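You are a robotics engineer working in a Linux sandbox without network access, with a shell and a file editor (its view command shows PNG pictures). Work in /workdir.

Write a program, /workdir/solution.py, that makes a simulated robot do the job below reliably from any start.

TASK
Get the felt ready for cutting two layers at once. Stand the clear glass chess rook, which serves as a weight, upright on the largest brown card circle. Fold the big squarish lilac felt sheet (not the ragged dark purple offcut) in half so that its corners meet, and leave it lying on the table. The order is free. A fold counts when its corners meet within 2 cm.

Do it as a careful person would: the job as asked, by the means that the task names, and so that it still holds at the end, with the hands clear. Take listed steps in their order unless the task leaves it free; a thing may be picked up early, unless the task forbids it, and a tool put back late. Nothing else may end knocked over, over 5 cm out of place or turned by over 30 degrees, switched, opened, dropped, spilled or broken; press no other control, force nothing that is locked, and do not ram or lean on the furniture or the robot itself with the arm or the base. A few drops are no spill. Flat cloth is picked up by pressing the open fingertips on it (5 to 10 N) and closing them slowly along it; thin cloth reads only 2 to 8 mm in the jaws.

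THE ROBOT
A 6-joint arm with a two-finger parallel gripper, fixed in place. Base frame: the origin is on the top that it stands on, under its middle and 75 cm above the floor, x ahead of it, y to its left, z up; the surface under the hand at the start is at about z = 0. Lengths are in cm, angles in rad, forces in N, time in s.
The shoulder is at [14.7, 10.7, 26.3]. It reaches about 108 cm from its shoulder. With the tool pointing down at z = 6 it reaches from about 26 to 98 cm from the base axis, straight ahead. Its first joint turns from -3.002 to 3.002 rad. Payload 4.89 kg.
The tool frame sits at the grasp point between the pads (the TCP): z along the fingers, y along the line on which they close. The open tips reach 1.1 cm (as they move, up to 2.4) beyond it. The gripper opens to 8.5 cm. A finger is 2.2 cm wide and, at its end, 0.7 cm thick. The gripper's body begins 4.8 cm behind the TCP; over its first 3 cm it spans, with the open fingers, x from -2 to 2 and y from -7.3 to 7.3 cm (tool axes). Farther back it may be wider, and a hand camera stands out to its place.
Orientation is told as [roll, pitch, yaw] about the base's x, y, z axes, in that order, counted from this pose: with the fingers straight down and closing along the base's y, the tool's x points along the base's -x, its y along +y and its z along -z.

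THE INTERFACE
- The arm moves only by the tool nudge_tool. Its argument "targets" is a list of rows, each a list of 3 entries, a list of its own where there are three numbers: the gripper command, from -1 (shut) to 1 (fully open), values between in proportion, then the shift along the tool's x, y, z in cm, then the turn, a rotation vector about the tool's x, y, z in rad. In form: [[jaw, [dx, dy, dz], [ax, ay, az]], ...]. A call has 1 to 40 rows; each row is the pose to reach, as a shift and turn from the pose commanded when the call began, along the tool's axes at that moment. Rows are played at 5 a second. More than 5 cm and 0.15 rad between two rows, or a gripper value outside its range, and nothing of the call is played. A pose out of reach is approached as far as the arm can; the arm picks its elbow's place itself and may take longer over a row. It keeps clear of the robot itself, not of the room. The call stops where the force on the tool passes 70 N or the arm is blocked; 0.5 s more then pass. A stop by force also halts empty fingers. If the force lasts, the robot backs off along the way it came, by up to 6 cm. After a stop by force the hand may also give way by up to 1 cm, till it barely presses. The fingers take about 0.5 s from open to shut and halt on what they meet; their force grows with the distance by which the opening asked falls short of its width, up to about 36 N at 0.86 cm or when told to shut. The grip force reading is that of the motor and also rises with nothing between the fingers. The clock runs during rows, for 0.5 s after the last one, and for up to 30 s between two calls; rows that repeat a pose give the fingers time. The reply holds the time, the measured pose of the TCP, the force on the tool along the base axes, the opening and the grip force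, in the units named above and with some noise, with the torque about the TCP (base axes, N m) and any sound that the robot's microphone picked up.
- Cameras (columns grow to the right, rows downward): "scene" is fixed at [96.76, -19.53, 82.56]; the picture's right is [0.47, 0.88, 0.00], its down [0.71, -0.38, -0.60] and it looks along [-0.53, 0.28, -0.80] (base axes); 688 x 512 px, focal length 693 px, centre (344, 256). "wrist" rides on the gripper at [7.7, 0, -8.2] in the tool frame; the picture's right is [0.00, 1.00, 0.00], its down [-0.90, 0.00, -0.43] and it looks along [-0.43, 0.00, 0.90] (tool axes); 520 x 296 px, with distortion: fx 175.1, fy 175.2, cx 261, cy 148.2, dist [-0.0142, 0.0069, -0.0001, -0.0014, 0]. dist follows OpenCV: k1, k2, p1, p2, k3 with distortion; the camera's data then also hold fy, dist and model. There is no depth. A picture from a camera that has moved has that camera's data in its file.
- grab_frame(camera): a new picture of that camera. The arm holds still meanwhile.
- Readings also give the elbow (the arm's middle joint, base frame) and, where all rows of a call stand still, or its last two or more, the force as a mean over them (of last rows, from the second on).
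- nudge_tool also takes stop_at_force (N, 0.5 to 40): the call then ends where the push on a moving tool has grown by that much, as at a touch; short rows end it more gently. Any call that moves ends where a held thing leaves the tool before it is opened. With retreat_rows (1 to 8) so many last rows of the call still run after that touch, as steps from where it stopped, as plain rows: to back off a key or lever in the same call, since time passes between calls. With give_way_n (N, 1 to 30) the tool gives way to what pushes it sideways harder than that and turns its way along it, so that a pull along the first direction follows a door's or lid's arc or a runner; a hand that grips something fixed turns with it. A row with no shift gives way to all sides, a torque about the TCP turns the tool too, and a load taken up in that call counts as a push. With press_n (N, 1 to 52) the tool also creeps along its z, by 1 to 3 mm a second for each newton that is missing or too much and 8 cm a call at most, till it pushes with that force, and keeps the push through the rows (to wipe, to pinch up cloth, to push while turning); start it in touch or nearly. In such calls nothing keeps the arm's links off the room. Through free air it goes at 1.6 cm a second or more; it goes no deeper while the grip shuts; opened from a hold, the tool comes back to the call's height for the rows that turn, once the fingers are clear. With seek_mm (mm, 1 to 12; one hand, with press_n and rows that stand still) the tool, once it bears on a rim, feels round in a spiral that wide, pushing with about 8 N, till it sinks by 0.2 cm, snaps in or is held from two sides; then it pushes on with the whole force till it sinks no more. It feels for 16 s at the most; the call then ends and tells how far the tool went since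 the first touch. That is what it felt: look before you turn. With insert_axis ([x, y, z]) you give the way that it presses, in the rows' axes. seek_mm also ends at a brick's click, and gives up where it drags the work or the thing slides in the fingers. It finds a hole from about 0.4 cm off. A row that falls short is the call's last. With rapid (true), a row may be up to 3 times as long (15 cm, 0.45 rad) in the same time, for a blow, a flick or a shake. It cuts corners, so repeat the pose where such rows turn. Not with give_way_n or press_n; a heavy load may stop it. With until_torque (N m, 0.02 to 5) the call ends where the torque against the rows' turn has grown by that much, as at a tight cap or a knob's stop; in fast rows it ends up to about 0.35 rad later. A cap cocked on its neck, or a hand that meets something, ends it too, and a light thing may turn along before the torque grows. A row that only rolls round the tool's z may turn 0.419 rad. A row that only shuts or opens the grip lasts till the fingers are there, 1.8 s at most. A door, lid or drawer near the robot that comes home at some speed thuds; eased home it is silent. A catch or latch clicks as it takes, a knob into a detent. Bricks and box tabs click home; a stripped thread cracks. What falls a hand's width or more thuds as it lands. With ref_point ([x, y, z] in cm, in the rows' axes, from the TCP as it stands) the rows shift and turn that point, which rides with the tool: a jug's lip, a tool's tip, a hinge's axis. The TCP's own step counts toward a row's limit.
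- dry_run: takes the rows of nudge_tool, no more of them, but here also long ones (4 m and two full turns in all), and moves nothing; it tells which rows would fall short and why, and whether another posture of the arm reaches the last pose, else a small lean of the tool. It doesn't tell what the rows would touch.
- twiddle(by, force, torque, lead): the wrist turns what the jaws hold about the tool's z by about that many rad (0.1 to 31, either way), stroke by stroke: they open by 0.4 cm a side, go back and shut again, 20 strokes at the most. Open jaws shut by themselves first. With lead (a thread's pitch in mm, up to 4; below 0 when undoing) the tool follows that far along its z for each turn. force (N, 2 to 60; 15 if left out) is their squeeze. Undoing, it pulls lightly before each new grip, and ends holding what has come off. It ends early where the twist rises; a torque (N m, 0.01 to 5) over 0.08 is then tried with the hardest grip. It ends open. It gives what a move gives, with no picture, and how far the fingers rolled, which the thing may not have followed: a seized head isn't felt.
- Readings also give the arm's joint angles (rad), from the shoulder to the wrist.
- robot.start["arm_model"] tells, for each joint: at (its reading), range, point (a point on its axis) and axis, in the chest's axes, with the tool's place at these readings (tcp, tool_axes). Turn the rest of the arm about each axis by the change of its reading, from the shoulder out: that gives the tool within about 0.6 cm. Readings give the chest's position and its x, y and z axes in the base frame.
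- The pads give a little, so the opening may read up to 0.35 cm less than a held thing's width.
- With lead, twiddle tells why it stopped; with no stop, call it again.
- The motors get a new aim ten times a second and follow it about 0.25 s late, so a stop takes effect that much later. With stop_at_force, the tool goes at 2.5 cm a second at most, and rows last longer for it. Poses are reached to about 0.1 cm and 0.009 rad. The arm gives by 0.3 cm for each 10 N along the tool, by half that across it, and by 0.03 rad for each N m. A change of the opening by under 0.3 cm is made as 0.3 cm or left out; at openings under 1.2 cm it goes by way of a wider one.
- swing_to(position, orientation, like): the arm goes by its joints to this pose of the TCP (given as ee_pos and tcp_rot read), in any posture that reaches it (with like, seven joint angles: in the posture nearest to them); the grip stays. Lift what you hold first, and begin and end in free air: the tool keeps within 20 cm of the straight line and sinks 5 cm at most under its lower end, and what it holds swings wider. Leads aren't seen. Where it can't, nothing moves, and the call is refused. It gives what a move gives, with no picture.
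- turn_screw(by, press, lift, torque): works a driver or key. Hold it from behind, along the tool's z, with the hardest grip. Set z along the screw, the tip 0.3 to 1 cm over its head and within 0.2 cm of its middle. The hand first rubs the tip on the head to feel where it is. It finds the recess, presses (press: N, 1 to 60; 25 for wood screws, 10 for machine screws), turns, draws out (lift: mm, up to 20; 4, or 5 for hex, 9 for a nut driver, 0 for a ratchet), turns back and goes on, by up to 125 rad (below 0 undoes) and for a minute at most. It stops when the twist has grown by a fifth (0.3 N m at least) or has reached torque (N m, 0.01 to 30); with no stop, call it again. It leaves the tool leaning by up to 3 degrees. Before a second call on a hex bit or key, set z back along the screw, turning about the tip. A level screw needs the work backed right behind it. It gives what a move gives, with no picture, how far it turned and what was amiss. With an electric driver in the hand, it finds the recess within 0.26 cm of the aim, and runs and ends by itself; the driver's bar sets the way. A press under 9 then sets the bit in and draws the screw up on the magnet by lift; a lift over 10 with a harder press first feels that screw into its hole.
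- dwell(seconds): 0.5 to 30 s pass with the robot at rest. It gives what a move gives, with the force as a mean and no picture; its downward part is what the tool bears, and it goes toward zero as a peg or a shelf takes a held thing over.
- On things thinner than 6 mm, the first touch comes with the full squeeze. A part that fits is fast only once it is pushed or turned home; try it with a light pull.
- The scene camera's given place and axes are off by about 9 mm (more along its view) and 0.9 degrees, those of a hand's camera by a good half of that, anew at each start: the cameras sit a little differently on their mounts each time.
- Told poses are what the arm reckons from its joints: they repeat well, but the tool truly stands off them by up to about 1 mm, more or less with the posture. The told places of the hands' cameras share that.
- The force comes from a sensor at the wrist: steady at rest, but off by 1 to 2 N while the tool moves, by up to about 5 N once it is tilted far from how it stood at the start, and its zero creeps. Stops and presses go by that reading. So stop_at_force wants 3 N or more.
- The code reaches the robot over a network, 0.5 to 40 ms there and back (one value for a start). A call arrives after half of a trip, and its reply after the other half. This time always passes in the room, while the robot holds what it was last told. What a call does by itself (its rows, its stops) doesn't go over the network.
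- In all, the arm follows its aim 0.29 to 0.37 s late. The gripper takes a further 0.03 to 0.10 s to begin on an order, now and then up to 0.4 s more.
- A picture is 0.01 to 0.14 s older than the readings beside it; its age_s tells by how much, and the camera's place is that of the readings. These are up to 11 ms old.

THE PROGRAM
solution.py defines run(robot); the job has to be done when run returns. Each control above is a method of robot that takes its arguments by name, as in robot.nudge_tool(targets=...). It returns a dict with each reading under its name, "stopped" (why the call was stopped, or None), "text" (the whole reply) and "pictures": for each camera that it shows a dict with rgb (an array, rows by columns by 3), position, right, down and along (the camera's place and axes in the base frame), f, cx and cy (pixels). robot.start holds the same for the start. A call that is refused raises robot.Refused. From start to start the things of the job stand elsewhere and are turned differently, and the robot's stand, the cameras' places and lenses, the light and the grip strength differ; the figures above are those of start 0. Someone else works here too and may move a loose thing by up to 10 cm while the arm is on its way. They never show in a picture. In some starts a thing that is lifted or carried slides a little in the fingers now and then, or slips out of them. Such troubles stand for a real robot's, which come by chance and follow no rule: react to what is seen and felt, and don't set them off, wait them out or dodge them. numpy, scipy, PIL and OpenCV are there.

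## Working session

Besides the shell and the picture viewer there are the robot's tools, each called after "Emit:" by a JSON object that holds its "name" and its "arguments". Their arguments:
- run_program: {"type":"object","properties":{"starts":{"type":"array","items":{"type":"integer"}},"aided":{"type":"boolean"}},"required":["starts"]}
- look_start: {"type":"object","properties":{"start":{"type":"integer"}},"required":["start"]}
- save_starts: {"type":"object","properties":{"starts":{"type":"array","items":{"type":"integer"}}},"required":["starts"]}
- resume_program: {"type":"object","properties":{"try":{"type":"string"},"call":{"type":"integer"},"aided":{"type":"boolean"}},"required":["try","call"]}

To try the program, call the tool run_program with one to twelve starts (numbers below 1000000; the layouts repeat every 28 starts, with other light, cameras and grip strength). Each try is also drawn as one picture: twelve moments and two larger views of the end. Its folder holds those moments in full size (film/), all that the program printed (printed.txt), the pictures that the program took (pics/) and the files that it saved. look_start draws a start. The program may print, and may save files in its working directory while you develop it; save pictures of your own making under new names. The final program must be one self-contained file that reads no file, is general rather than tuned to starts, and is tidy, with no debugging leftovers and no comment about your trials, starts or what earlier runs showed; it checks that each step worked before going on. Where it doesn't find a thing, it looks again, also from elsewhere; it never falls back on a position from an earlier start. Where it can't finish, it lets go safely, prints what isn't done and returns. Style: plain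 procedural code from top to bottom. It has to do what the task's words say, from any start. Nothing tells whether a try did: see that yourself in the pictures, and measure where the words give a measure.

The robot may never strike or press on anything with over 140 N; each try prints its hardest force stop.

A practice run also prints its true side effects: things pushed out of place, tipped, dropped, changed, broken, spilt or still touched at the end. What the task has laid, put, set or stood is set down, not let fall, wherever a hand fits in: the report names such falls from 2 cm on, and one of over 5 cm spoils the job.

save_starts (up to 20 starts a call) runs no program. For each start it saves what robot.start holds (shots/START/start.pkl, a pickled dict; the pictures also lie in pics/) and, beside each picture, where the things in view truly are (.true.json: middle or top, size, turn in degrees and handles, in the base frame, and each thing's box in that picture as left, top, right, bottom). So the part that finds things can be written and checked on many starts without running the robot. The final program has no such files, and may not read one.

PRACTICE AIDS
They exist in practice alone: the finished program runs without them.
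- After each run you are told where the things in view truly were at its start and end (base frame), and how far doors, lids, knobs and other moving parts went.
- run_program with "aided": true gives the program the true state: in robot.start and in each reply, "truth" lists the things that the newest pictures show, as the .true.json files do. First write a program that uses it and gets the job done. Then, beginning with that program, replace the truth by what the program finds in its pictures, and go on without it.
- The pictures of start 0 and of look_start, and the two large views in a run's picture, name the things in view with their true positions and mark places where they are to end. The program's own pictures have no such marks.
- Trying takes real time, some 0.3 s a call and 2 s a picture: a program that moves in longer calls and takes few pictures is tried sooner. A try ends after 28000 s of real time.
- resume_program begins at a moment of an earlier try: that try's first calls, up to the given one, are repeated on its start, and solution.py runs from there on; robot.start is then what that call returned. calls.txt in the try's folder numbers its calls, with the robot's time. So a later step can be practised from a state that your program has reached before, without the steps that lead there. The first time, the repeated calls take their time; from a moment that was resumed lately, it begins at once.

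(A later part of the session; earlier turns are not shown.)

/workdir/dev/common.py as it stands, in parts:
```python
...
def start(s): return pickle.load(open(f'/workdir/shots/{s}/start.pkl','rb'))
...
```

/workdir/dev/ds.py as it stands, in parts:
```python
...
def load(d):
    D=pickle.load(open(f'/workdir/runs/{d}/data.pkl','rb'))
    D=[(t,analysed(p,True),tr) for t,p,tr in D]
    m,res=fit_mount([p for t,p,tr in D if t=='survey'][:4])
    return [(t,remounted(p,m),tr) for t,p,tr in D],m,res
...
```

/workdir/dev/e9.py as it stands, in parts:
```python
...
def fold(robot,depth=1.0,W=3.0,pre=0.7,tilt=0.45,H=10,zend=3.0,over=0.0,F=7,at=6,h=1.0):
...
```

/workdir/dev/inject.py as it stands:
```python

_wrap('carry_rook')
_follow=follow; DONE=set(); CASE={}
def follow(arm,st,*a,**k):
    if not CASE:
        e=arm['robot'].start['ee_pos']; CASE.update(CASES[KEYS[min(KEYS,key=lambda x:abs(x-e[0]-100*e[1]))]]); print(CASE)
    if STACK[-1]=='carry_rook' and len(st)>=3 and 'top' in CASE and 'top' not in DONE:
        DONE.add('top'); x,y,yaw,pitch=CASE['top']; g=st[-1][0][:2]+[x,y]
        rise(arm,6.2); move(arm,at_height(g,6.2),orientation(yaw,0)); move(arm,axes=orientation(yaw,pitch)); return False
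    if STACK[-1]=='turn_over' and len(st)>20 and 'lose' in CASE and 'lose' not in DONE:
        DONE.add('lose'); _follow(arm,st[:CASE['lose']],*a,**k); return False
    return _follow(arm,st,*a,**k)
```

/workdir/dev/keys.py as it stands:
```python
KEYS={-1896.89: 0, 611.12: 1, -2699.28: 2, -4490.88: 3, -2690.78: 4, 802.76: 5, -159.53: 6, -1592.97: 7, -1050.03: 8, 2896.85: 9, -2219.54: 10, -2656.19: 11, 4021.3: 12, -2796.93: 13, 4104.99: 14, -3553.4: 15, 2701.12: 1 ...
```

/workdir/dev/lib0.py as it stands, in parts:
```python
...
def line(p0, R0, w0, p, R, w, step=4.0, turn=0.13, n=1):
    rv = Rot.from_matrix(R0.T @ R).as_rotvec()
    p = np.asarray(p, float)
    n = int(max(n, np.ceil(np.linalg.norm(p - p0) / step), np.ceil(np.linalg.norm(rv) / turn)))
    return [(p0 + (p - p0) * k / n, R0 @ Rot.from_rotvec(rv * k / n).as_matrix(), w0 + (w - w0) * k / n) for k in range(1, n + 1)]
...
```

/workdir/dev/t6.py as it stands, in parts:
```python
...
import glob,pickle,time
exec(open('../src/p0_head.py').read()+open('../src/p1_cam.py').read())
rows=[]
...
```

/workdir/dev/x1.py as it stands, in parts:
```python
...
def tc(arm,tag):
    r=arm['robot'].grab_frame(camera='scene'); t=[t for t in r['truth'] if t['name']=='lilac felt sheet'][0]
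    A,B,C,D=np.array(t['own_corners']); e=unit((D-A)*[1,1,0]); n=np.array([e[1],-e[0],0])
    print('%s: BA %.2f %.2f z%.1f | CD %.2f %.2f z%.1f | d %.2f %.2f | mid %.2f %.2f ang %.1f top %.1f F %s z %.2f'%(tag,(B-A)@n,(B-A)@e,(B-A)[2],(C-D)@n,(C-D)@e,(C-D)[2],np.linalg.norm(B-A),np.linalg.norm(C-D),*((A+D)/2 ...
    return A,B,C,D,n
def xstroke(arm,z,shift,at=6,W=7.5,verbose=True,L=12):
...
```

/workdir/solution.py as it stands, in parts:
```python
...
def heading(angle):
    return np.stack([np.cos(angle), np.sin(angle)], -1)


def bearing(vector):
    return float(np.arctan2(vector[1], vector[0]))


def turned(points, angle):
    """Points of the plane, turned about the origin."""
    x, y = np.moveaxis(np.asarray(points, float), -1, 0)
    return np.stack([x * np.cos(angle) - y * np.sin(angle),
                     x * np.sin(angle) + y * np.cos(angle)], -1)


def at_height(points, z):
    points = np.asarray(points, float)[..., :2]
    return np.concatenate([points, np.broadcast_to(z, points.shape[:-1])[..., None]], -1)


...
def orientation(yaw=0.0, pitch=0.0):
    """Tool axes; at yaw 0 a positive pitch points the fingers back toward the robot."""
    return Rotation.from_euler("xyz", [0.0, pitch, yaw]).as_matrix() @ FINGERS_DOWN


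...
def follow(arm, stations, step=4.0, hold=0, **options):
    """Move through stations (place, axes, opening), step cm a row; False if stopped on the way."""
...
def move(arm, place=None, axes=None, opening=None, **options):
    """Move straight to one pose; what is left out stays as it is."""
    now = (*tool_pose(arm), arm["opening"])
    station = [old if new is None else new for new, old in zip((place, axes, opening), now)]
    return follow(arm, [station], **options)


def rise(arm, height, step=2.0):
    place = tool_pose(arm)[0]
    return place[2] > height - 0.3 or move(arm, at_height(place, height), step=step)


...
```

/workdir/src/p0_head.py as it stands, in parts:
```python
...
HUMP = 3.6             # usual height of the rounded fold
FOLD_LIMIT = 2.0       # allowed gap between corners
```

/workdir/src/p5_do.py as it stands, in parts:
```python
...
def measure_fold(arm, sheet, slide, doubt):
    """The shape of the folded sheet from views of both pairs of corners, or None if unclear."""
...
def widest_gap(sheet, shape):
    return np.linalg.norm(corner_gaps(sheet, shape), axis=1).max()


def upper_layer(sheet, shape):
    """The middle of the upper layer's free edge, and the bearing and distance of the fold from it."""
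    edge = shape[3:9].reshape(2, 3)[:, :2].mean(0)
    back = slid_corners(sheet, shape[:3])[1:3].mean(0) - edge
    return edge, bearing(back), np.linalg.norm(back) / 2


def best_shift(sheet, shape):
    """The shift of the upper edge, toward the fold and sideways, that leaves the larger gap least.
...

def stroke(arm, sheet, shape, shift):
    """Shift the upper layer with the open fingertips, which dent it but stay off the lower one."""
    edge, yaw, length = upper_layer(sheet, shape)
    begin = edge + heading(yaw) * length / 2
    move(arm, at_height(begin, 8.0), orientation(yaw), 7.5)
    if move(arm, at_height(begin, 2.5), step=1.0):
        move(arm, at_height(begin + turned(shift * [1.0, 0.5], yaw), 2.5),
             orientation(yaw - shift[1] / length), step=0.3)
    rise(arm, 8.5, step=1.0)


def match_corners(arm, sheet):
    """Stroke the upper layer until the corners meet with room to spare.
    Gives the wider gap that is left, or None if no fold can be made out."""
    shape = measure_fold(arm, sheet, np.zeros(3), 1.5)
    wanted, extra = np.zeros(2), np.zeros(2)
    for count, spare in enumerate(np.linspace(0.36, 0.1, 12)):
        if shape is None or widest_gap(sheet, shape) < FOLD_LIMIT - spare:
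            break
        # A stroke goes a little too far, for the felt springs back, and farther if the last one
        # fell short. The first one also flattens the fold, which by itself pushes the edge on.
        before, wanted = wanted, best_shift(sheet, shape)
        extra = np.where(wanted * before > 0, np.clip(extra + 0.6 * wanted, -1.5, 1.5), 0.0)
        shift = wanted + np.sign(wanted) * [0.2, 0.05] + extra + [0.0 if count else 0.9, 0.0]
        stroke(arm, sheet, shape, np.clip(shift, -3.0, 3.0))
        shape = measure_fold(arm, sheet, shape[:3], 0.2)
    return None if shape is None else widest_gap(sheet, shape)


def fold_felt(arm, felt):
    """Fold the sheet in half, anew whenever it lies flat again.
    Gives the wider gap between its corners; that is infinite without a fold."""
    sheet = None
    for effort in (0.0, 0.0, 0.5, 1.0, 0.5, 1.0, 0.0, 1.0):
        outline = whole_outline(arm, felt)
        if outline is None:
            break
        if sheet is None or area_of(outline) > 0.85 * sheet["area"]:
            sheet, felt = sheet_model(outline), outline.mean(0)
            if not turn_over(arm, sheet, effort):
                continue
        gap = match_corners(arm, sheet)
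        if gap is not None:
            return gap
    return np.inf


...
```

View /workdir/dev/a.png

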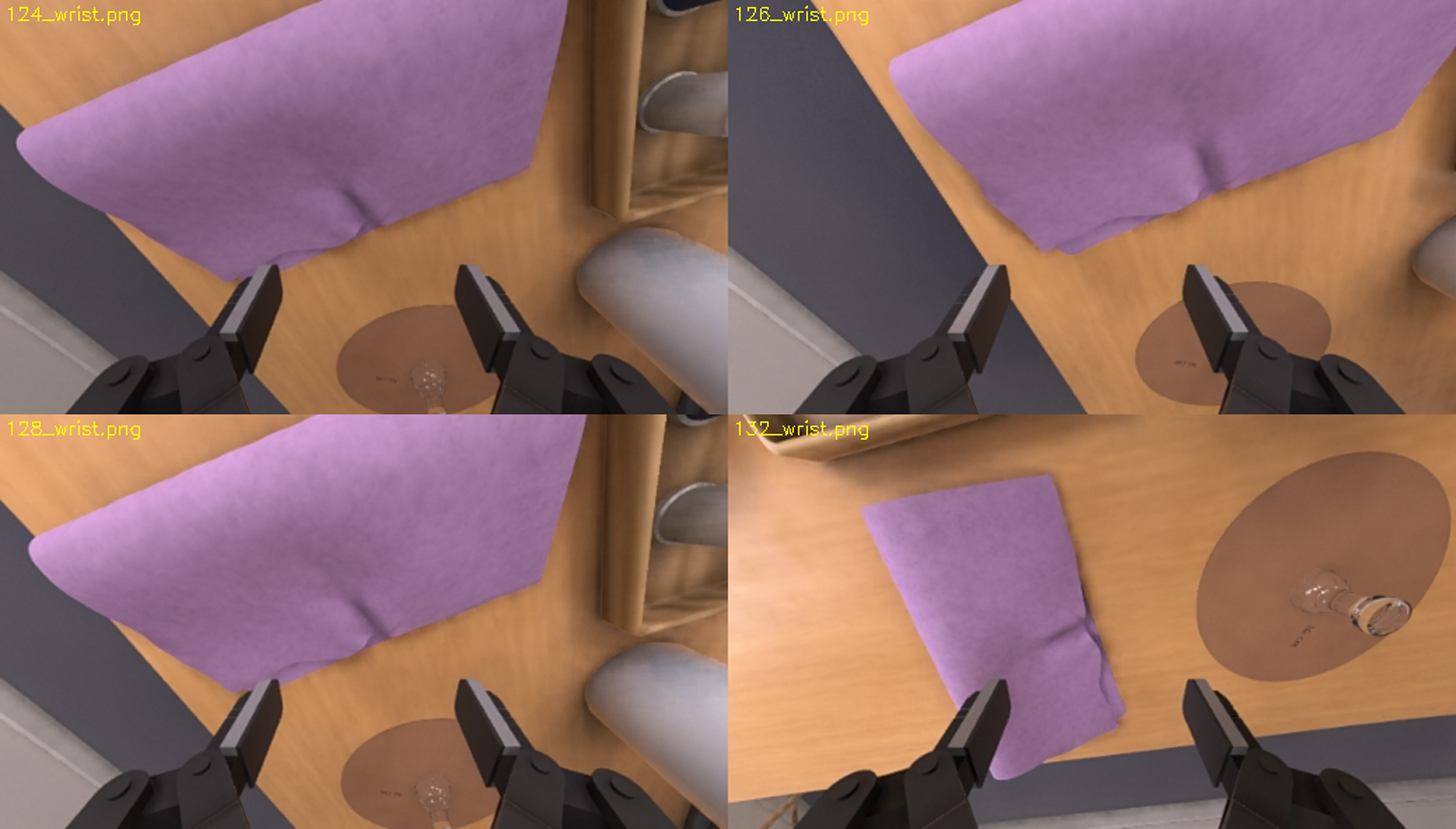

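```bash
cd /workdir && cat > dev/x2.py <<'E'
import pickle,io,contextlib
def state(c):
    A,B,C,D,n=c; yaw=bearing(n)-0.14
    return turned(((B+C-A-D)/2)[:2],-yaw)
def exp(arm):
    rng=np.random.default_rng(SEED); out=[]
    with contextlib.redirect_stdout(open('trace.txt','w')):
        arm['c']=tc(arm,'pre')
        for k in range(N):
            s=state(arm['c']); target=rng.uniform([-1.3,-.6],[1.3,.6]); sh=np.clip(target-s,-2.5,2.5); at=rng.choice(ATS); z=rng.choice(ZS)
            if rng.random()<0.3: sh[1]=0
            xstroke(arm,z,sh,at=at,verbose=False)
            A,B,C,D,n=arm['c']; out.append(np.r_[at,z,s,sh,state(arm['c'])-s,B[2],C[2],np.degrees(bearing(n))])
    np.save('out.npy',out)
E
(cat src/p*.py dev/x1.py; echo "SEED=1;N=60;ATS=[6,7,8];ZS=[2.5]"; cat dev/x2.py) > solution.py
```

```text
(no output)
```

Emit:
{"name": "resume_program", "arguments": {"try": "017_start27", "call": 88, "aided": true}}

```text
start 27: the program ran to its end; ended at 512 s after 301 calls; force stops 0; side effects: none; picture: runs/021_start27/film.png
truly, at the start (base frame, cm): glass chess rook middle [72.2, 3.7, 2.6], turned -15.0 degrees; large card circle middle [40.0, 0.0, 0.0], its own corners [[34.3, -5.7, 0.0], [45.7, -5.7, 0.0], [45.7, 5.7, 0.0], [34.3, 5.7, 0.0]], 100% lying open; lilac felt sheet middle [67.1, 1.0, 0.1], its own corners [[56.0, -8.5, 0.1], [77.6, -10.7, 0.2], [80.3, 10.1, 0.1], [53.8, 9.5, 0.1]], 100% lying open; craft table top [41.0, -30.8, 0.0], turned 0.0 degrees
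truly, at the end (base frame, cm): glass chess rook middle [40.0, -0.1, 2.5], turned 169.0 degrees; large card circle middle [40.0, 0.0, 0.0], its own corners [[34.3, -5.7, 0.0], [45.7, -5.7, 0.0], [45.7, 5.7, 0.0], [34.3, 5.7, 0.0]], 100% lying open; lilac felt sheet middle [61.9, 1.0, 0.8], its own corners [[57.9, -9.1, 0.1], [57.0, -10.2, 0.7], [55.1, 10.4, 0.3], [54.5, 8.8, 0.1]], 52% lying open; craft table top [41.0, -30.8, 0.0], turned 0.0 degrees; thread spool middle [62.7, -16.3, 2.4], turned 0.0 degrees; thread spool middle [57.7, -16.3, 2.4], turned 0.0 degrees; wooden spool tray middle [61.0, -18.5, 1.1], turned 2.0 degrees; thread spool middle [65.5, -20.7, 2.4], turned 0.0 degrees; thread spool middle [60.5, -20.7, 2.4], turned 0.0 degrees; thread spool middle [55.5, -20.7, 2.4], turned 0.0 degrees; button tin lid middle [78.5, -18.0, 3.6], turned 0.0 degrees; pencil pot middle [46.5, -16.0, 4.5], turned 0.0 degrees; button tin middle [78.5, -18.0, 1.9], turned 0.0 degrees; button middle [71.3, -28.3, 0.9], turned 30.0 degrees; button dish middle [72.0, -29.5, 1.2], turned 0.0 degrees; button middle [73.4, -29.5, 0.9], turned 0.0 degrees
```

```bash
cd /workdir; cat > dev/gain.py <<'E'
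import sys,glob,numpy as np,cv2
fs=sys.argv[1:]
ims=[]
for f in fs:
    o=np.load(f+'/out.npy'); row=[]
    for key in sorted(set(map(tuple,o[:,:2]))):
        im=np.full((340,500,3),255,np.uint8); P=lambda p:(int(250+p[0]*90),int(170-p[1]*110))
        cv2.line(im,(0,170),(500,170),(200,)*3);cv2.line(im,(250,0),(250,340),(200,)*3); cv2.rectangle(im,(0,0),(499,339),(0,0,0))
        for x in(-2,-1,1,2): cv2.line(im,P((x,-.05)),P((x,.05)),(150,)*3)
        for r in o[(o[:,:2]==key).all(1)]:
            cv2.circle(im,P(r[4:6]),3,(255,0,0),-1); cv2.arrowedLine(im,P(r[4:6]),P(r[6:8]),(0,0,255),1,cv2.LINE_AA,tipLength=0.1)
        cv2.putText(im,'%s at %.1f z %.1f'%(f[-11:],*key),(3,14),0,.5,(0,0,0)); row.append(im)
    ims.append(np.hstack(row)); print(f,'zB',o[::6,8],'zC',o[::6,9],'ang',o[::10,10].round(1))
cv2.imwrite('/workdir/dev/a.png',np.vstack(ims))
E
python dev/gain.py $(ls -d runs/* | tail -1)
```

```text
runs/021_start27 zB [0.5 0.8 0.7 0.7 0.6 0.6 0.7 0.6 0.7 0.7] zC [0.3 0.4 0.3 0.4 0.5 0.3 0.4 0.5 0.4 0.4] ang [ 8.   7.6  8.8  9.2  9.2 10.2]
```

View /workdir/dev/a.png

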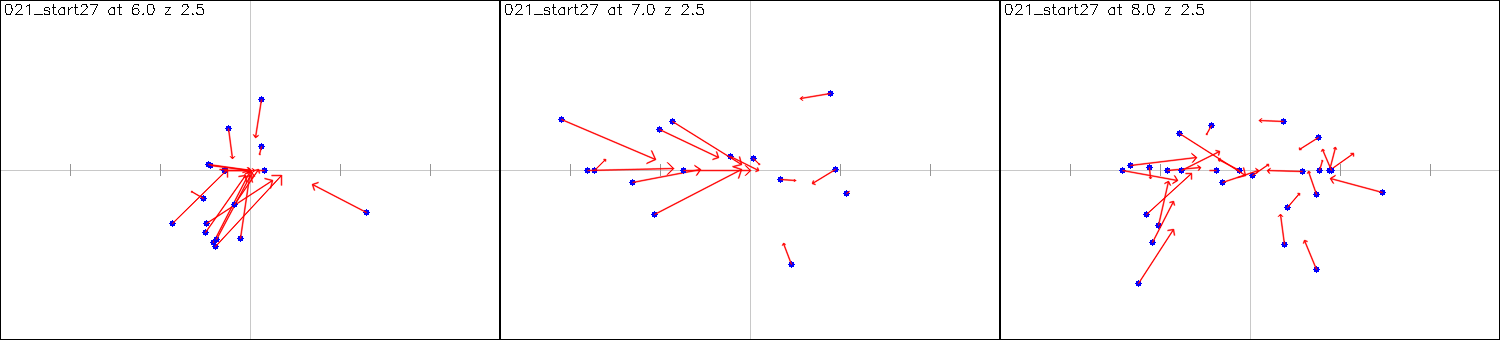

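```bash
cd /workdir && cat > dev/x3.py <<'E'
import pickle,io,contextlib
def state(c):
    A,B,C,D,n=c; yaw=bearing(n)-0.14
    return turned(((B+C-A-D)/2)[:2],-yaw)
def exp(arm):
    out=[]
    with contextlib.redirect_stdout(open('trace.txt','w')):
        arm['c']=tc(arm,'pre')
        for at,z,W in TESTS:
            s=state(arm['c'])
            if s[0]<0.5: xstroke(arm,2.5,[1.0-s[0],-s[1]],at=5.5,verbose=False); s=state(arm['c'])
            xstroke(arm,z,[-1.5,0],at=at,W=W,verbose=False)
            A,B,C,D,n=arm['c']; out.append(np.r_[at,z,W,s,state(arm['c'])-s,B[2],C[2],(A+D)[0]/2])
    print(np.array(out))
E
(cat src/p*.py dev/x1.py; echo "TESTS=[(at,z,7.5) for z in (4.0,3.5,3.0,2.5) for at in (7,8,9,10) if (at-7)<(z-1.6)*2]*2"; cat dev/x3.py) > solution.py
```

```text
(no output)
```

Emit:
{"name": "resume_program", "arguments": {"try": "017_start27", "call": 88, "aided": true}}

```text
start 27: the program ran to its end; ended at 469 s after 251 calls; force stops 0; side effects: none; picture: runs/022_start27/film.png
truly, at the start (base frame, cm): glass chess rook middle [72.2, 3.7, 2.6], turned -15.0 degrees; large card circle middle [40.0, 0.0, 0.0], its own corners [[34.3, -5.7, 0.0], [45.7, -5.7, 0.0], [45.7, 5.7, 0.0], [34.3, 5.7, 0.0]], 100% lying open; lilac felt sheet middle [67.1, 1.0, 0.1], its own corners [[56.0, -8.5, 0.1], [77.6, -10.7, 0.2], [80.3, 10.1, 0.1], [53.8, 9.5, 0.1]], 100% lying open; craft table top [41.0, -30.8, 0.0], turned 0.0 degrees
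truly, at the end (base frame, cm): glass chess rook middle [40.0, -0.1, 2.5], turned 169.0 degrees; large card circle middle [40.0, 0.0, 0.0], its own corners [[34.3, -5.7, 0.0], [45.7, -5.7, 0.0], [45.7, 5.7, 0.0], [34.3, 5.7, 0.0]], 100% lying open; lilac felt sheet middle [61.4, 0.8, 0.9], its own corners [[57.3, -9.0, 0.1], [56.3, -10.5, 0.5], [54.2, 10.1, 0.3], [54.5, 8.9, 0.1]], 52% lying open; craft table top [41.0, -30.8, 0.0], turned 0.0 degrees; thread spool middle [62.7, -16.3, 2.4], turned 0.0 degrees; thread spool middle [57.7, -16.3, 2.4], turned 0.0 degrees; wooden spool tray middle [61.0, -18.5, 1.1], turned 2.0 degrees; thread spool middle [65.5, -20.7, 2.4], turned 0.0 degrees; thread spool middle [60.5, -20.7, 2.4], turned 0.0 degrees; thread spool middle [55.5, -20.7, 2.4], turned 0.0 degrees; pencil pot middle [46.5, -16.0, 4.5], turned 0.0 degrees; button tin lid middle [78.5, -18.0, 3.6], turned 0.0 degrees; button tin middle [78.5, -18.0, 1.9], turned 0.0 degrees; button middle [71.3, -28.3, 0.9], turned 30.0 degrees; button dish middle [72.0, -29.5, 1.2], turned 0.0 degrees; button middle [73.4, -29.5, 0.9], turned 0.0 degrees
[[ 7.    4.    7.5   0.55  0.8  -0.7   0.15  0.1   0.2  55.6 ]
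 [ 8.    4.    7.5   1.15  0.1  -1.5  -0.09  0.1   0.2  55.6 ]
 [ 9.    4.    7.5   1.2   0.04 -1.5   0.11  0.1   0.2  55.6 ]
 [10.    4.    7.5   1.1   0.15 -1.45  0.11  0.1   0.2  55.6 ]
 [ 7.    3.5   7.5   1.    0.04 -0.8   0.06  0.1   0.2  55.65]
 [ 8.    3.5   7.5   1.2   0.09 -1.4   0.11  0.1   0.2  55.6 ]
 [ 9.    3.5   7.5   1.05 -0.   -1.65  0.01  0.1   0.2  55.6 ]
 [10.    3.5   7.5   0.95  0.29 -1.55 -0.09  0.1   0.2  55.6 ]
 [ 7.    3.    7.5   1.    0.1  -1.15  0.2   0.6   0.3  55.6 ]
 [ 8.    3.    7.5   1.1  -0.01 -1.5  -0.09  0.6   0.3  55.65]
 [ 9.    3.    7.5   1.15 -0.01 -1.4  -0.14  0.1   0.2  55.65]
 [ 7.    2.5   7.5   0.9   0.04 -0.95  0.06  0.6   0.3  55.65]
 [ 8.    2.5   7.5   0.9   0.1  -1.5  -0.29  0.6   0.3  55.7 ]
 [ 7.    4.    7.5   0.75  0.05 -0.25  0.05  0.1   0.3  55.7 ]
 [ 8.    4.    7.5   0.5   0.1  -0.1   0.    0.1   0.3  55.7 ]
 [ 9.    4.    7.5   0.6   0.05 -0.3   0.    0.6   0.3  55.7 ]
 [10.    4.    7.5   0.65  0.1  -0.45 -0.05  0.6   0.3  55.7 ]
 [ 7.    3.5   7.5   0.7  -0.   -0.3   0.05  0.6   0.3  55.7 ]
 [ 8.    3.5   7.5   0.65  0.04 -0.8  -0.09  0.6   0.3  55.75]
 [ 9.    3.5   7.5   0.7   0.04 -1.15 -0.09  0.5   0.3  55.75]
 [10.    3.5   7.5   0.65 -0.06 -1.35 -0.09  0.5   0.3  55.75]
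 [ 7.    3.    7.5   0.6  -0.01 -0.55  0.11  0.6   0.3  55.8 ]
 [ 8.    3.    7.5   0.65  0.09 -0.9  -0.19  0.6   0.3  55.8 ]
 [ 9.    3.    7.5   0.6  -0.01 -1.2  -0.08  0.5   0.3  55.85]
 [ 7.    2.5   7.5   0.6   0.04 -0.95  0.01  0.6   0.3  55.9 ]
 [ 8.    2.5   7.5   0.6  -0.06 -1.25 -0.08  0.5   0.3  55.9 ]]
```

```bash
cd /workdir && (cat src/p*.py dev/x1.py; echo "SEED=2;N=48;ATS=[8.5,9.5];ZS=[3.4]"; sed 's/at=at,verbose/at=at-sh[0]*0.25,verbose/; s/<0.3: sh/<0.1: sh/; s/-.6\],\[1.3,.6/-.8],[1.3,.8/' dev/x2.py) > solution.py
```

```text
(no output)
```

Emit:
{"name": "resume_program", "arguments": {"try": "017_start27", "call": 78, "aided": true}}

```text
start 27: the program ran to its end; ended at 419 s after 241 calls; force stops 0; side effects: none; picture: runs/023_start27/film.png
truly, at the start (base frame, cm): glass chess rook middle [72.2, 3.7, 2.6], turned -15.0 degrees; large card circle middle [40.0, 0.0, 0.0], its own corners [[34.3, -5.7, 0.0], [45.7, -5.7, 0.0], [45.7, 5.7, 0.0], [34.3, 5.7, 0.0]], 100% lying open; lilac felt sheet middle [67.1, 1.0, 0.1], its own corners [[56.0, -8.5, 0.1], [77.6, -10.7, 0.2], [80.3, 10.1, 0.1], [53.8, 9.5, 0.1]], 100% lying open; craft table top [41.0, -30.8, 0.0], turned 0.0 degrees
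truly, at the end (base frame, cm): glass chess rook middle [40.0, -0.1, 2.5], turned 169.0 degrees; large card circle middle [40.0, 0.0, 0.0], its own corners [[34.3, -5.7, 0.0], [45.7, -5.7, 0.0], [45.7, 5.7, 0.0], [34.3, 5.7, 0.0]], 100% lying open; lilac felt sheet middle [61.9, 1.2, 0.9], its own corners [[57.2, -8.8, 0.1], [56.9, -9.5, 0.1], [56.1, 11.0, 0.2], [54.3, 9.1, 0.1]], 53% lying open; craft table top [41.0, -30.8, 0.0], turned 0.0 degrees; thread spool middle [62.7, -16.3, 2.4], turned 0.0 degrees; thread spool middle [57.7, -16.3, 2.4], turned 0.0 degrees; wooden spool tray middle [61.0, -18.5, 1.1], turned 2.0 degrees; thread spool middle [65.5, -20.7, 2.4], turned 0.0 degrees; thread spool middle [60.5, -20.7, 2.4], turned 0.0 degrees; button tin lid middle [78.5, -18.0, 3.6], turned 0.0 degrees; thread spool middle [55.5, -20.7, 2.4], turned 0.0 degrees; button tin middle [78.5, -18.0, 1.9], turned 0.0 degrees; pencil pot middle [46.5, -16.0, 4.5], turned 0.0 degrees; button middle [71.3, -28.3, 0.9], turned 30.0 degrees; button dish middle [72.0, -29.5, 1.2], turned 0.0 degrees; button middle [73.4, -29.5, 0.9], turned 0.0 degrees
```

```bash
cd /workdir && d=$(ls -d runs/* | tail -1); python dev/gain.py $d; head -5 $d/trace.txt | cut -c1-140
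```

```text
runs/023_start27 zB [0.1 0.1 0.1 0.1 0.1 0.1 0.1 0.1] zC [0.2 0.2 0.2 0.2 0.2 0.2 0.2 0.2] ang [8.2 8.2 8.5 8.5 8.5]
pre: BA 0.50 0.63 z0.2 | CD 5.42 2.29 z0.1 | d 0.83 5.88 | mid 55.70 0.20 ang 8.8 top 4.3 F [-0.6, 0.6, 0.1] z 8.54
z3.4 at9 [-2.5  0. ]: BA -2.19 0.92 z0.0 | CD 2.34 2.90 z0.1 | d 2.38 3.72 | mid 55.60 0.20 ang 8.2 top 3.5 F [-0.4, 0.1, -0.5] z 8.48
z3.4 at9 [ 0.45 -1.53]: BA -1.05 -0.25 z0.0 | CD 1.90 1.95 z0.1 | d 1.08 2.72 | mid 55.60 0.20 ang 8.2 top 3.2 F [-0.4, 0.0, 0.0] z 8.48
z3.4 at9 [-1.46 -1.26]: BA -2.04 -0.11 z0.0 | CD 0.91 2.09 z0.1 | d 2.04 2.28 | mid 55.60 0.20 ang 8.2 top 3.3 F [0.0, -0.2, 0.2] z 8.50
z3.4 at10 [-0.21 -1.01]: BA -2.04 -0.11 z0.0 | CD 0.81 2.11 z0.1 | d 2.04 2.26 | mid 55.60 0.20 ang 8.2 top 3.2 F [-0.2, 0.0, 0.4] z 8.53
```

View /workdir/dev/a.png

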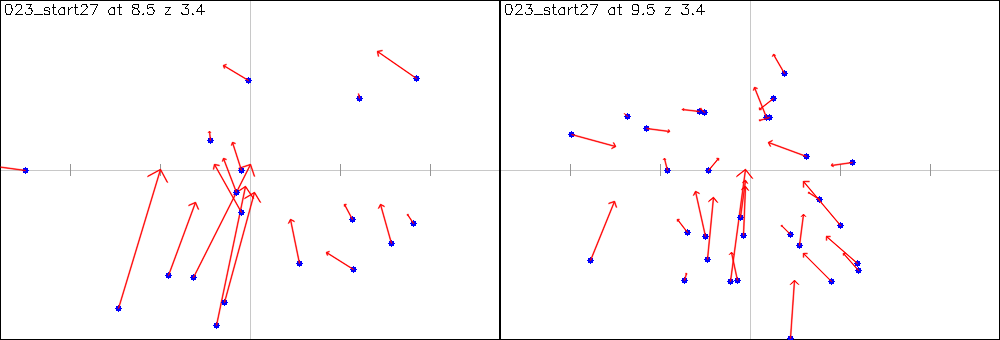

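```bash
cd /workdir && cat > dev/x4.py <<'E'
import pickle,io,contextlib
def state(c):
    A,B,C,D,n=c; yaw=bearing(n)-0.14
    return turned(((B+C-A-D)/2)[:2],-yaw)
def touch(arm,begin,z,yaw,pts,L=12,at=6):
    move(arm,at_height(begin,7.0),orientation(yaw),7.5); move(arm,at_height(begin,z),step=1.0)
    follow(arm,[(at_height(begin+turned([a,s*(L-at)/L],yaw),z),orientation(yaw-s/L),7.5) for a,s in pts],step=0.3)
    rise(arm,7.0,step=1.0)
def compound(arm,kind,sh):
    A,B,C,D,n=arm['c']; yaw=bearing(n)-0.14; edge=(B+C)[:2]/2; h=heading(yaw); a,s=sh
    back=max(a,abs(s)+0.4)
    if kind==1:
        touch(arm,edge+h*6.5,2.7,yaw,[(back,s)],at=6.5)
        if back-a>0.1: touch(arm,edge+h*(9.5+back/2),3.4,yaw,[(a-back,0)])
    else:
        at=8.0 if kind==2 else 9.0
        touch(arm,edge+h*(at-a/2),3.0 if kind==2 else 3.3,yaw,[(back,s),(a,s)],at=at)
    arm['c']=tc(arm,'k%d %s'%(kind,sh))
def exp(arm):
    rng=np.random.default_rng(SEED); out=[]
    with contextlib.redirect_stdout(open('trace.txt','w')):
        arm['c']=tc(arm,'pre')
        for k in range(N):
            s=state(arm['c']); target=rng.uniform([-1.0,-.7],[1.0,.6]); sh=np.clip(target-s,-2.5,2.5); kind=KINDS[k%len(KINDS)]
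            compound(arm,kind,sh)
            A,B,C,D,n=arm['c']; out.append(np.r_[kind,0,s,sh,state(arm['c'])-s,B[2],C[2],np.degrees(bearing(n))])
    np.save('out.npy',out)
E
(cat src/p*.py dev/x1.py; echo "SEED=3;N=45;KINDS=[2,1,3]"; cat dev/x4.py) > solution.py
```

```text
(no output)
```

Emit:
{"name": "resume_program", "arguments": {"try": "017_start27", "call": 78, "aided": true}}

```text
start 27: the program ran to its end; ended at 487 s after 286 calls; force stops 0; side effects: none; picture: runs/024_start27/film.png
truly, at the start (base frame, cm): glass chess rook middle [72.2, 3.7, 2.6], turned -15.0 degrees; large card circle middle [40.0, 0.0, 0.0], its own corners [[34.3, -5.7, 0.0], [45.7, -5.7, 0.0], [45.7, 5.7, 0.0], [34.3, 5.7, 0.0]], 100% lying open; lilac felt sheet middle [67.1, 1.0, 0.1], its own corners [[56.0, -8.5, 0.1], [77.6, -10.7, 0.2], [80.3, 10.1, 0.1], [53.8, 9.5, 0.1]], 100% lying open; craft table top [41.0, -30.8, 0.0], turned 0.0 degrees
truly, at the end (base frame, cm): glass chess rook middle [40.0, -0.1, 2.5], turned 169.0 degrees; large card circle middle [40.0, 0.0, 0.0], its own corners [[34.3, -5.7, 0.0], [45.7, -5.7, 0.0], [45.7, 5.7, 0.0], [34.3, 5.7, 0.0]], 100% lying open; lilac felt sheet middle [62.3, 0.2, 0.9], its own corners [[57.6, -9.6, 0.1], [57.4, -10.9, 0.1], [55.9, 9.6, 0.2], [55.2, 8.4, 0.1]], 53% lying open; craft table top [41.0, -30.8, 0.0], turned 0.0 degrees; thread spool middle [62.7, -16.3, 2.4], turned 0.0 degrees; thread spool middle [57.7, -16.3, 2.4], turned 0.0 degrees; wooden spool tray middle [61.0, -18.5, 1.1], turned 2.0 degrees; thread spool middle [65.5, -20.7, 2.4], turned 0.0 degrees; thread spool middle [60.5, -20.7, 2.4], turned 0.0 degrees; button tin lid middle [78.5, -18.0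, 3.6], turned 0.0 degrees; button tin middle [78.5, -18.0, 1.9], turned 0.0 degrees; thread spool middle [55.5, -20.7, 2.4], turned 0.0 degrees; pencil pot middle [46.5, -16.0, 4.5], turned 0.0 degrees; button middle [71.3, -28.3, 0.9], turned 30.0 degrees; button dish middle [72.0, -29.5, 1.2], turned 0.0 degrees; button middle [73.4, -29.5, 0.9], turned 0.0 degrees
```

```bash
cd /workdir && d=$(ls -d runs/* | tail -1); python dev/gain.py $d; head -5 $d/trace.txt | cut -c1-140
```

```text
runs/024_start27 zB [0.1 0.6 0.6 0.6 0.1 0.5 0.6 0.4] zC [0.2 0.3 0.3 0.3 0.2 0.3 0.3 0.3] ang [3.8 4.4 4.7 5.7 7.9]
pre: BA 0.50 0.63 z0.2 | CD 5.42 2.29 z0.1 | d 0.83 5.88 | mid 55.70 0.20 ang 8.8 top 4.3 F [-0.6, 0.6, 0.1] z 8.57
k2 [-2.5  -2.25]: BA -2.10 0.14 z0.0 | CD 1.06 2.34 z0.1 | d 2.10 2.57 | mid 55.30 0.55 ang 3.8 top 3.4 F [-0.1, -0.1, -0.3] z 7.01
k1 [ 1.29 -1.1 ]: BA -0.17 -0.99 z0.0 | CD 1.70 1.38 z0.1 | d 1.00 2.20 | mid 55.35 0.55 ang 4.1 top 3.1 F [-0.3, -0.3, 0.5] z 6.94
k3 [-1.54 -0.44]: BA -1.28 -1.22 z0.0 | CD 0.09 1.30 z0.1 | d 1.77 1.30 | mid 55.30 0.55 ang 3.8 top 3.4 F [-0.4, -0.3, -0.1] z 7.03
k2 [ 0.56 -0.45]: BA -0.41 -1.58 z0.6 | CD 0.76 0.95 z0.2 | d 1.73 1.24 | mid 55.30 0.45 ang 3.8 top 3.1 F [-0.3, -0.1, 0.0] z 6.98
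```

View /workdir/dev/a.png

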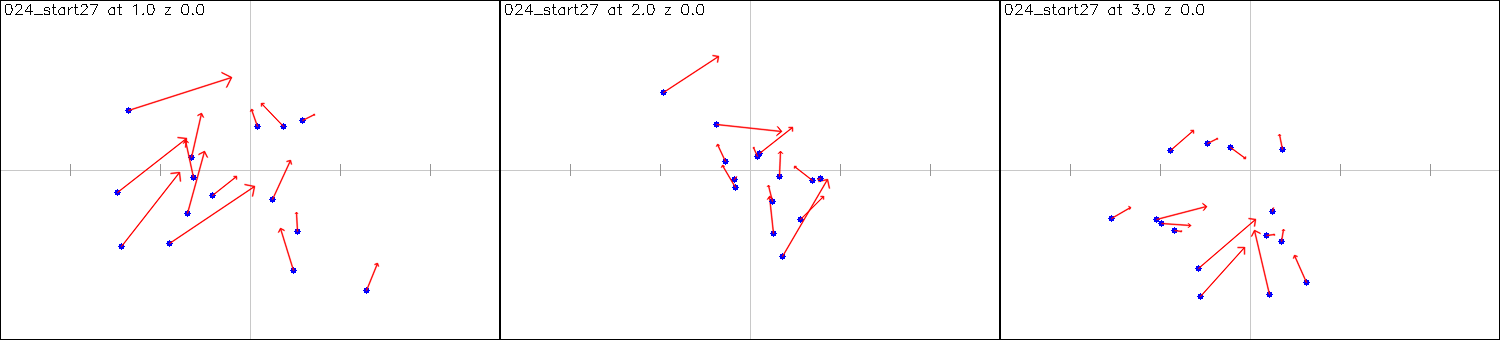

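```bash
cd /workdir && (cat src/p*.py dev/x1.py; echo "SEED=4;N=42;KINDS=[4,5,6]"; cat dev/x4.py; cat <<'E'
def compound(arm,kind,sh):
    A,B,C,D,n=arm['c']; yaw=bearing(n)-0.14; edge=(B+C)[:2]/2; h=heading(yaw); a,s=sh
    push=min(0,a-abs(s)-0.4)
    if kind==5:
        if push<-0.1: touch(arm,edge+h*9.3,3.4,yaw,[(push,0)])
        touch(arm,edge+h*(7+push),3.0,yaw,[(a-push,s)],at=7)
    else:
        at=9.0 if kind==4 else 8.3
        touch(arm,edge+h*(at-a/4),3.3,yaw,[(push,0),(a,s)],at=at)
    arm['c']=tc(arm,'k%d %s'%(kind,sh))
E
) > solution.py
```

```text
(no output)
```

Emit:
{"name": "resume_program", "arguments": {"try": "017_start27", "call": 78, "aided": true}}

```text
start 27: the program ran to its end; ended at 443 s after 255 calls; force stops 0; side effects: none; picture: runs/025_start27/film.png
truly, at the start (base frame, cm): glass chess rook middle [72.2, 3.7, 2.6], turned -15.0 degrees; large card circle middle [40.0, 0.0, 0.0], its own corners [[34.3, -5.7, 0.0], [45.7, -5.7, 0.0], [45.7, 5.7, 0.0], [34.3, 5.7, 0.0]], 100% lying open; lilac felt sheet middle [67.1, 1.0, 0.1], its own corners [[56.0, -8.5, 0.1], [77.6, -10.7, 0.2], [80.3, 10.1, 0.1], [53.8, 9.5, 0.1]], 100% lying open; craft table top [41.0, -30.8, 0.0], turned 0.0 degrees
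truly, at the end (base frame, cm): glass chess rook middle [40.0, -0.1, 2.5], turned 169.0 degrees; large card circle middle [40.0, 0.0, 0.0], its own corners [[34.3, -5.7, 0.0], [45.7, -5.7, 0.0], [45.7, 5.7, 0.0], [34.3, 5.7, 0.0]], 100% lying open; lilac felt sheet middle [61.6, 0.9, 0.8], its own corners [[57.2, -9.1, 0.1], [56.5, -10.2, 0.6], [55.0, 10.4, 0.3], [54.3, 8.9, 0.1]], 52% lying open; craft table top [41.0, -30.8, 0.0], turned 0.0 degrees; thread spool middle [62.7, -16.3, 2.4], turned 0.0 degrees; thread spool middle [57.7, -16.3, 2.4], turned 0.0 degrees; wooden spool tray middle [61.0, -18.5, 1.1], turned 2.0 degrees; thread spool middle [65.5, -20.7, 2.4], turned 0.0 degrees; thread spool middle [60.5, -20.7, 2.4], turned 0.0 degrees; thread spool middle [55.5, -20.7, 2.4], turned 0.0 degrees; button tin lid middle [78.5, -18.0, 3.6], turned 0.0 degrees; pencil pot middle [46.5, -16.0, 4.5], turned 0.0 degrees; button tin middle [78.5, -18.0, 1.9], turned 0.0 degrees; button middle [71.3, -28.3, 0.9], turned 30.0 degrees; button dish middle [72.0, -29.5, 1.2], turned 0.0 degrees; button middle [73.4, -29.5, 0.9], turned 0.0 degrees
```

```bash
cd /workdir && d=$(ls -d runs/* | tail -1); python dev/gain.py $d; head -5 $d/trace.txt | cut -c1-140
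```

```text
runs/025_start27 zB [0.1 0.1 0.1 0.1 0.1 0.1 0.1] zC [0.2 0.2 0.2 0.2 0.2 0.2 0.2] ang [7.3 7.3 8.2 9.2 9.5]
pre: BA 0.50 0.63 z0.2 | CD 5.42 2.29 z0.1 | d 0.83 5.88 | mid 55.70 0.20 ang 8.8 top 4.3 F [-0.6, 0.6, 0.1] z 8.57
k4 [-1.84 -1.9 ]: BA -0.15 -1.19 z0.0 | CD 1.16 1.16 z0.1 | d 1.20 1.64 | mid 55.45 0.20 ang 7.3 top 3.2 F [-0.8, -0.1, 0.1] z 6.97
k5 [ 0.45 -0.65]: BA 0.12 -1.43 z0.0 | CD 1.14 1.06 z0.1 | d 1.43 1.57 | mid 55.45 0.10 ang 7.3 top 3.1 F [-0.3, 0.5, 0.1] z 6.94
k6 [-0.44 -0.12]: BA -0.56 -1.24 z0.0 | CD 0.65 1.13 z0.1 | d 1.36 1.30 | mid 55.45 0.10 ang 7.3 top 3.0 F [-0.3, 0.1, 0.3] z 6.97
k4 [ 0.55 -0.42]: BA -0.18 -1.39 z0.0 | CD 0.83 1.00 z0.1 | d 1.40 1.31 | mid 55.45 0.10 ang 7.3 top 3.0 F [0.0, -0.3, 0.0] z 6.96
```

View /workdir/dev/a.png

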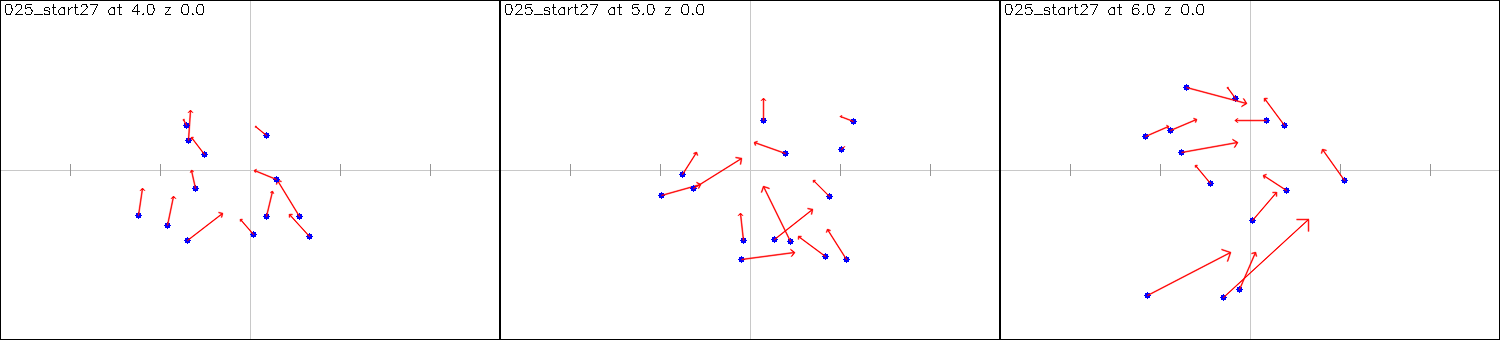

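```bash
cd /workdir && python - <<'E'
s=open('src/p5_do.py').read()
a=s.index('def stroke('); b=s.index('def fold_felt')
s=s[:a]+'''def stroke(arm, sheet, shape, shift):
    """Shift the upper layer by a light touch of the open fingertips on top of the fold.
    The layer swings sideways only while it is drawn back, so it is first pushed too far."""
    edge, yaw, length = upper_layer(sheet, shape)
    back, sideways = shift
    begin = edge + heading(yaw) * (length - 0.8 * HUMP - 0.4 * back)
    pushed = begin + heading(yaw) * min(0.0, back - abs(sideways) - 0.4)
    end = begin + turned([back, sideways / 4], yaw)
    move(arm, at_height(begin, 8.0), orientation(yaw), STROKE_OPENING)
    if move(arm, at_height(begin, STROKE_HEIGHT), step=1.0):
        follow(arm, [(at_height(place, STROKE_HEIGHT), orientation(yaw - swing), STROKE_OPENING)
                     for place, swing in ((pushed, 0.0), (end, sideways / length))], step=0.3)
    rise(arm, 8.5, step=1.0)


def match_corners(arm, sheet):
    """Stroke the upper layer until the corners meet with room to spare.
    Gives the wider gap that is left, or None if no fold can be made out."""
    shape = measure_fold(arm, sheet, np.zeros(3), 1.5)
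    shortfall = np.zeros(2)
    for count, spare in enumerate(np.linspace(0.38, 0.1, 12)):
        if shape is None or widest_gap(sheet, shape) < FOLD_LIMIT - spare:
            break
        # The felt springs back a little, so a stroke allows for what the last ones fell short by.
        wanted = best_shift(sheet, shape)
        if count > 1:
            shortfall = np.clip(shortfall + 0.6 * wanted, -0.8, 0.8)
        stroke(arm, sheet, shape, np.clip(wanted + shortfall, [-3.0, -2.0], [3.0, 2.0]))
        shape = measure_fold(arm, sheet, shape[:3], 0.3)
    return None if shape is None else widest_gap(sheet, shape)


'''+s[b:]
open('src/p5_do.py','w').write(s)
h=open('src/p0_head.py').read()
h=h.replace("FOLD_LIMIT = 2.0       # allowed gap between corners\n","FOLD_LIMIT = 2.0       # allowed gap between corners\nSTROKE_HEIGHT = 3.3    # of the TCP, at which the fingertips dent the fold without creasing it\nSTROKE_OPENING = 7.5\n")
open('src/p0_head.py','w').write(h)
E
cat > dev/pert.py <<'E'

import contextlib,sys
_mc=match_corners; _run2=run; OUT=sys.stdout; RES=[]
def truegap(arm):
    r=arm['robot'].grab_frame(camera='scene'); t=[t for t in r['truth'] if t['name']=='lilac felt sheet']
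    if not t: t=[t for t in arm['robot'].grab_frame(camera='wrist')['truth'] if t['name']=='lilac felt sheet']
    A,B,C,D=np.array(t[0]['own_corners']); return max(np.linalg.norm(B-A),np.linalg.norm(C-D))
_st=stroke; CNT=[0]
def stroke(*a): CNT[0]+=1; return _st(*a)
def match_corners(arm,sheet):
    rng=np.random.default_rng(int(abs(arm['robot'].start['ee_pos'][1])*100))
    for k in range(4):
        CNT[0]=0; g=_mc(arm,sheet); RES.append('%d:%s/%.2f'%(CNT[0],g and round(g,2),truegap(arm))); print('\n',RES[-1])
        if g is None or k==3: return g
        stroke(arm,sheet,measure_fold(arm,sheet,np.zeros(3),1.5),rng.uniform([-2,-1.5],[3,1.5]))
def run(robot):
    with contextlib.redirect_stdout(open('trace.txt','w',buffering=1)): _run2(robot)
    print(*RES)
E
(cat src/p*.py dev/hook.py dev/keys.py; echo "CASES={27:dict(lose=28),8:dict(a=1),9:dict(a=1),26:dict(lose=25),4:dict(lose=26),22:dict(a=1)}"; cat dev/inject.py dev/pert.py) > solution.py
```

```text
(no output)
```

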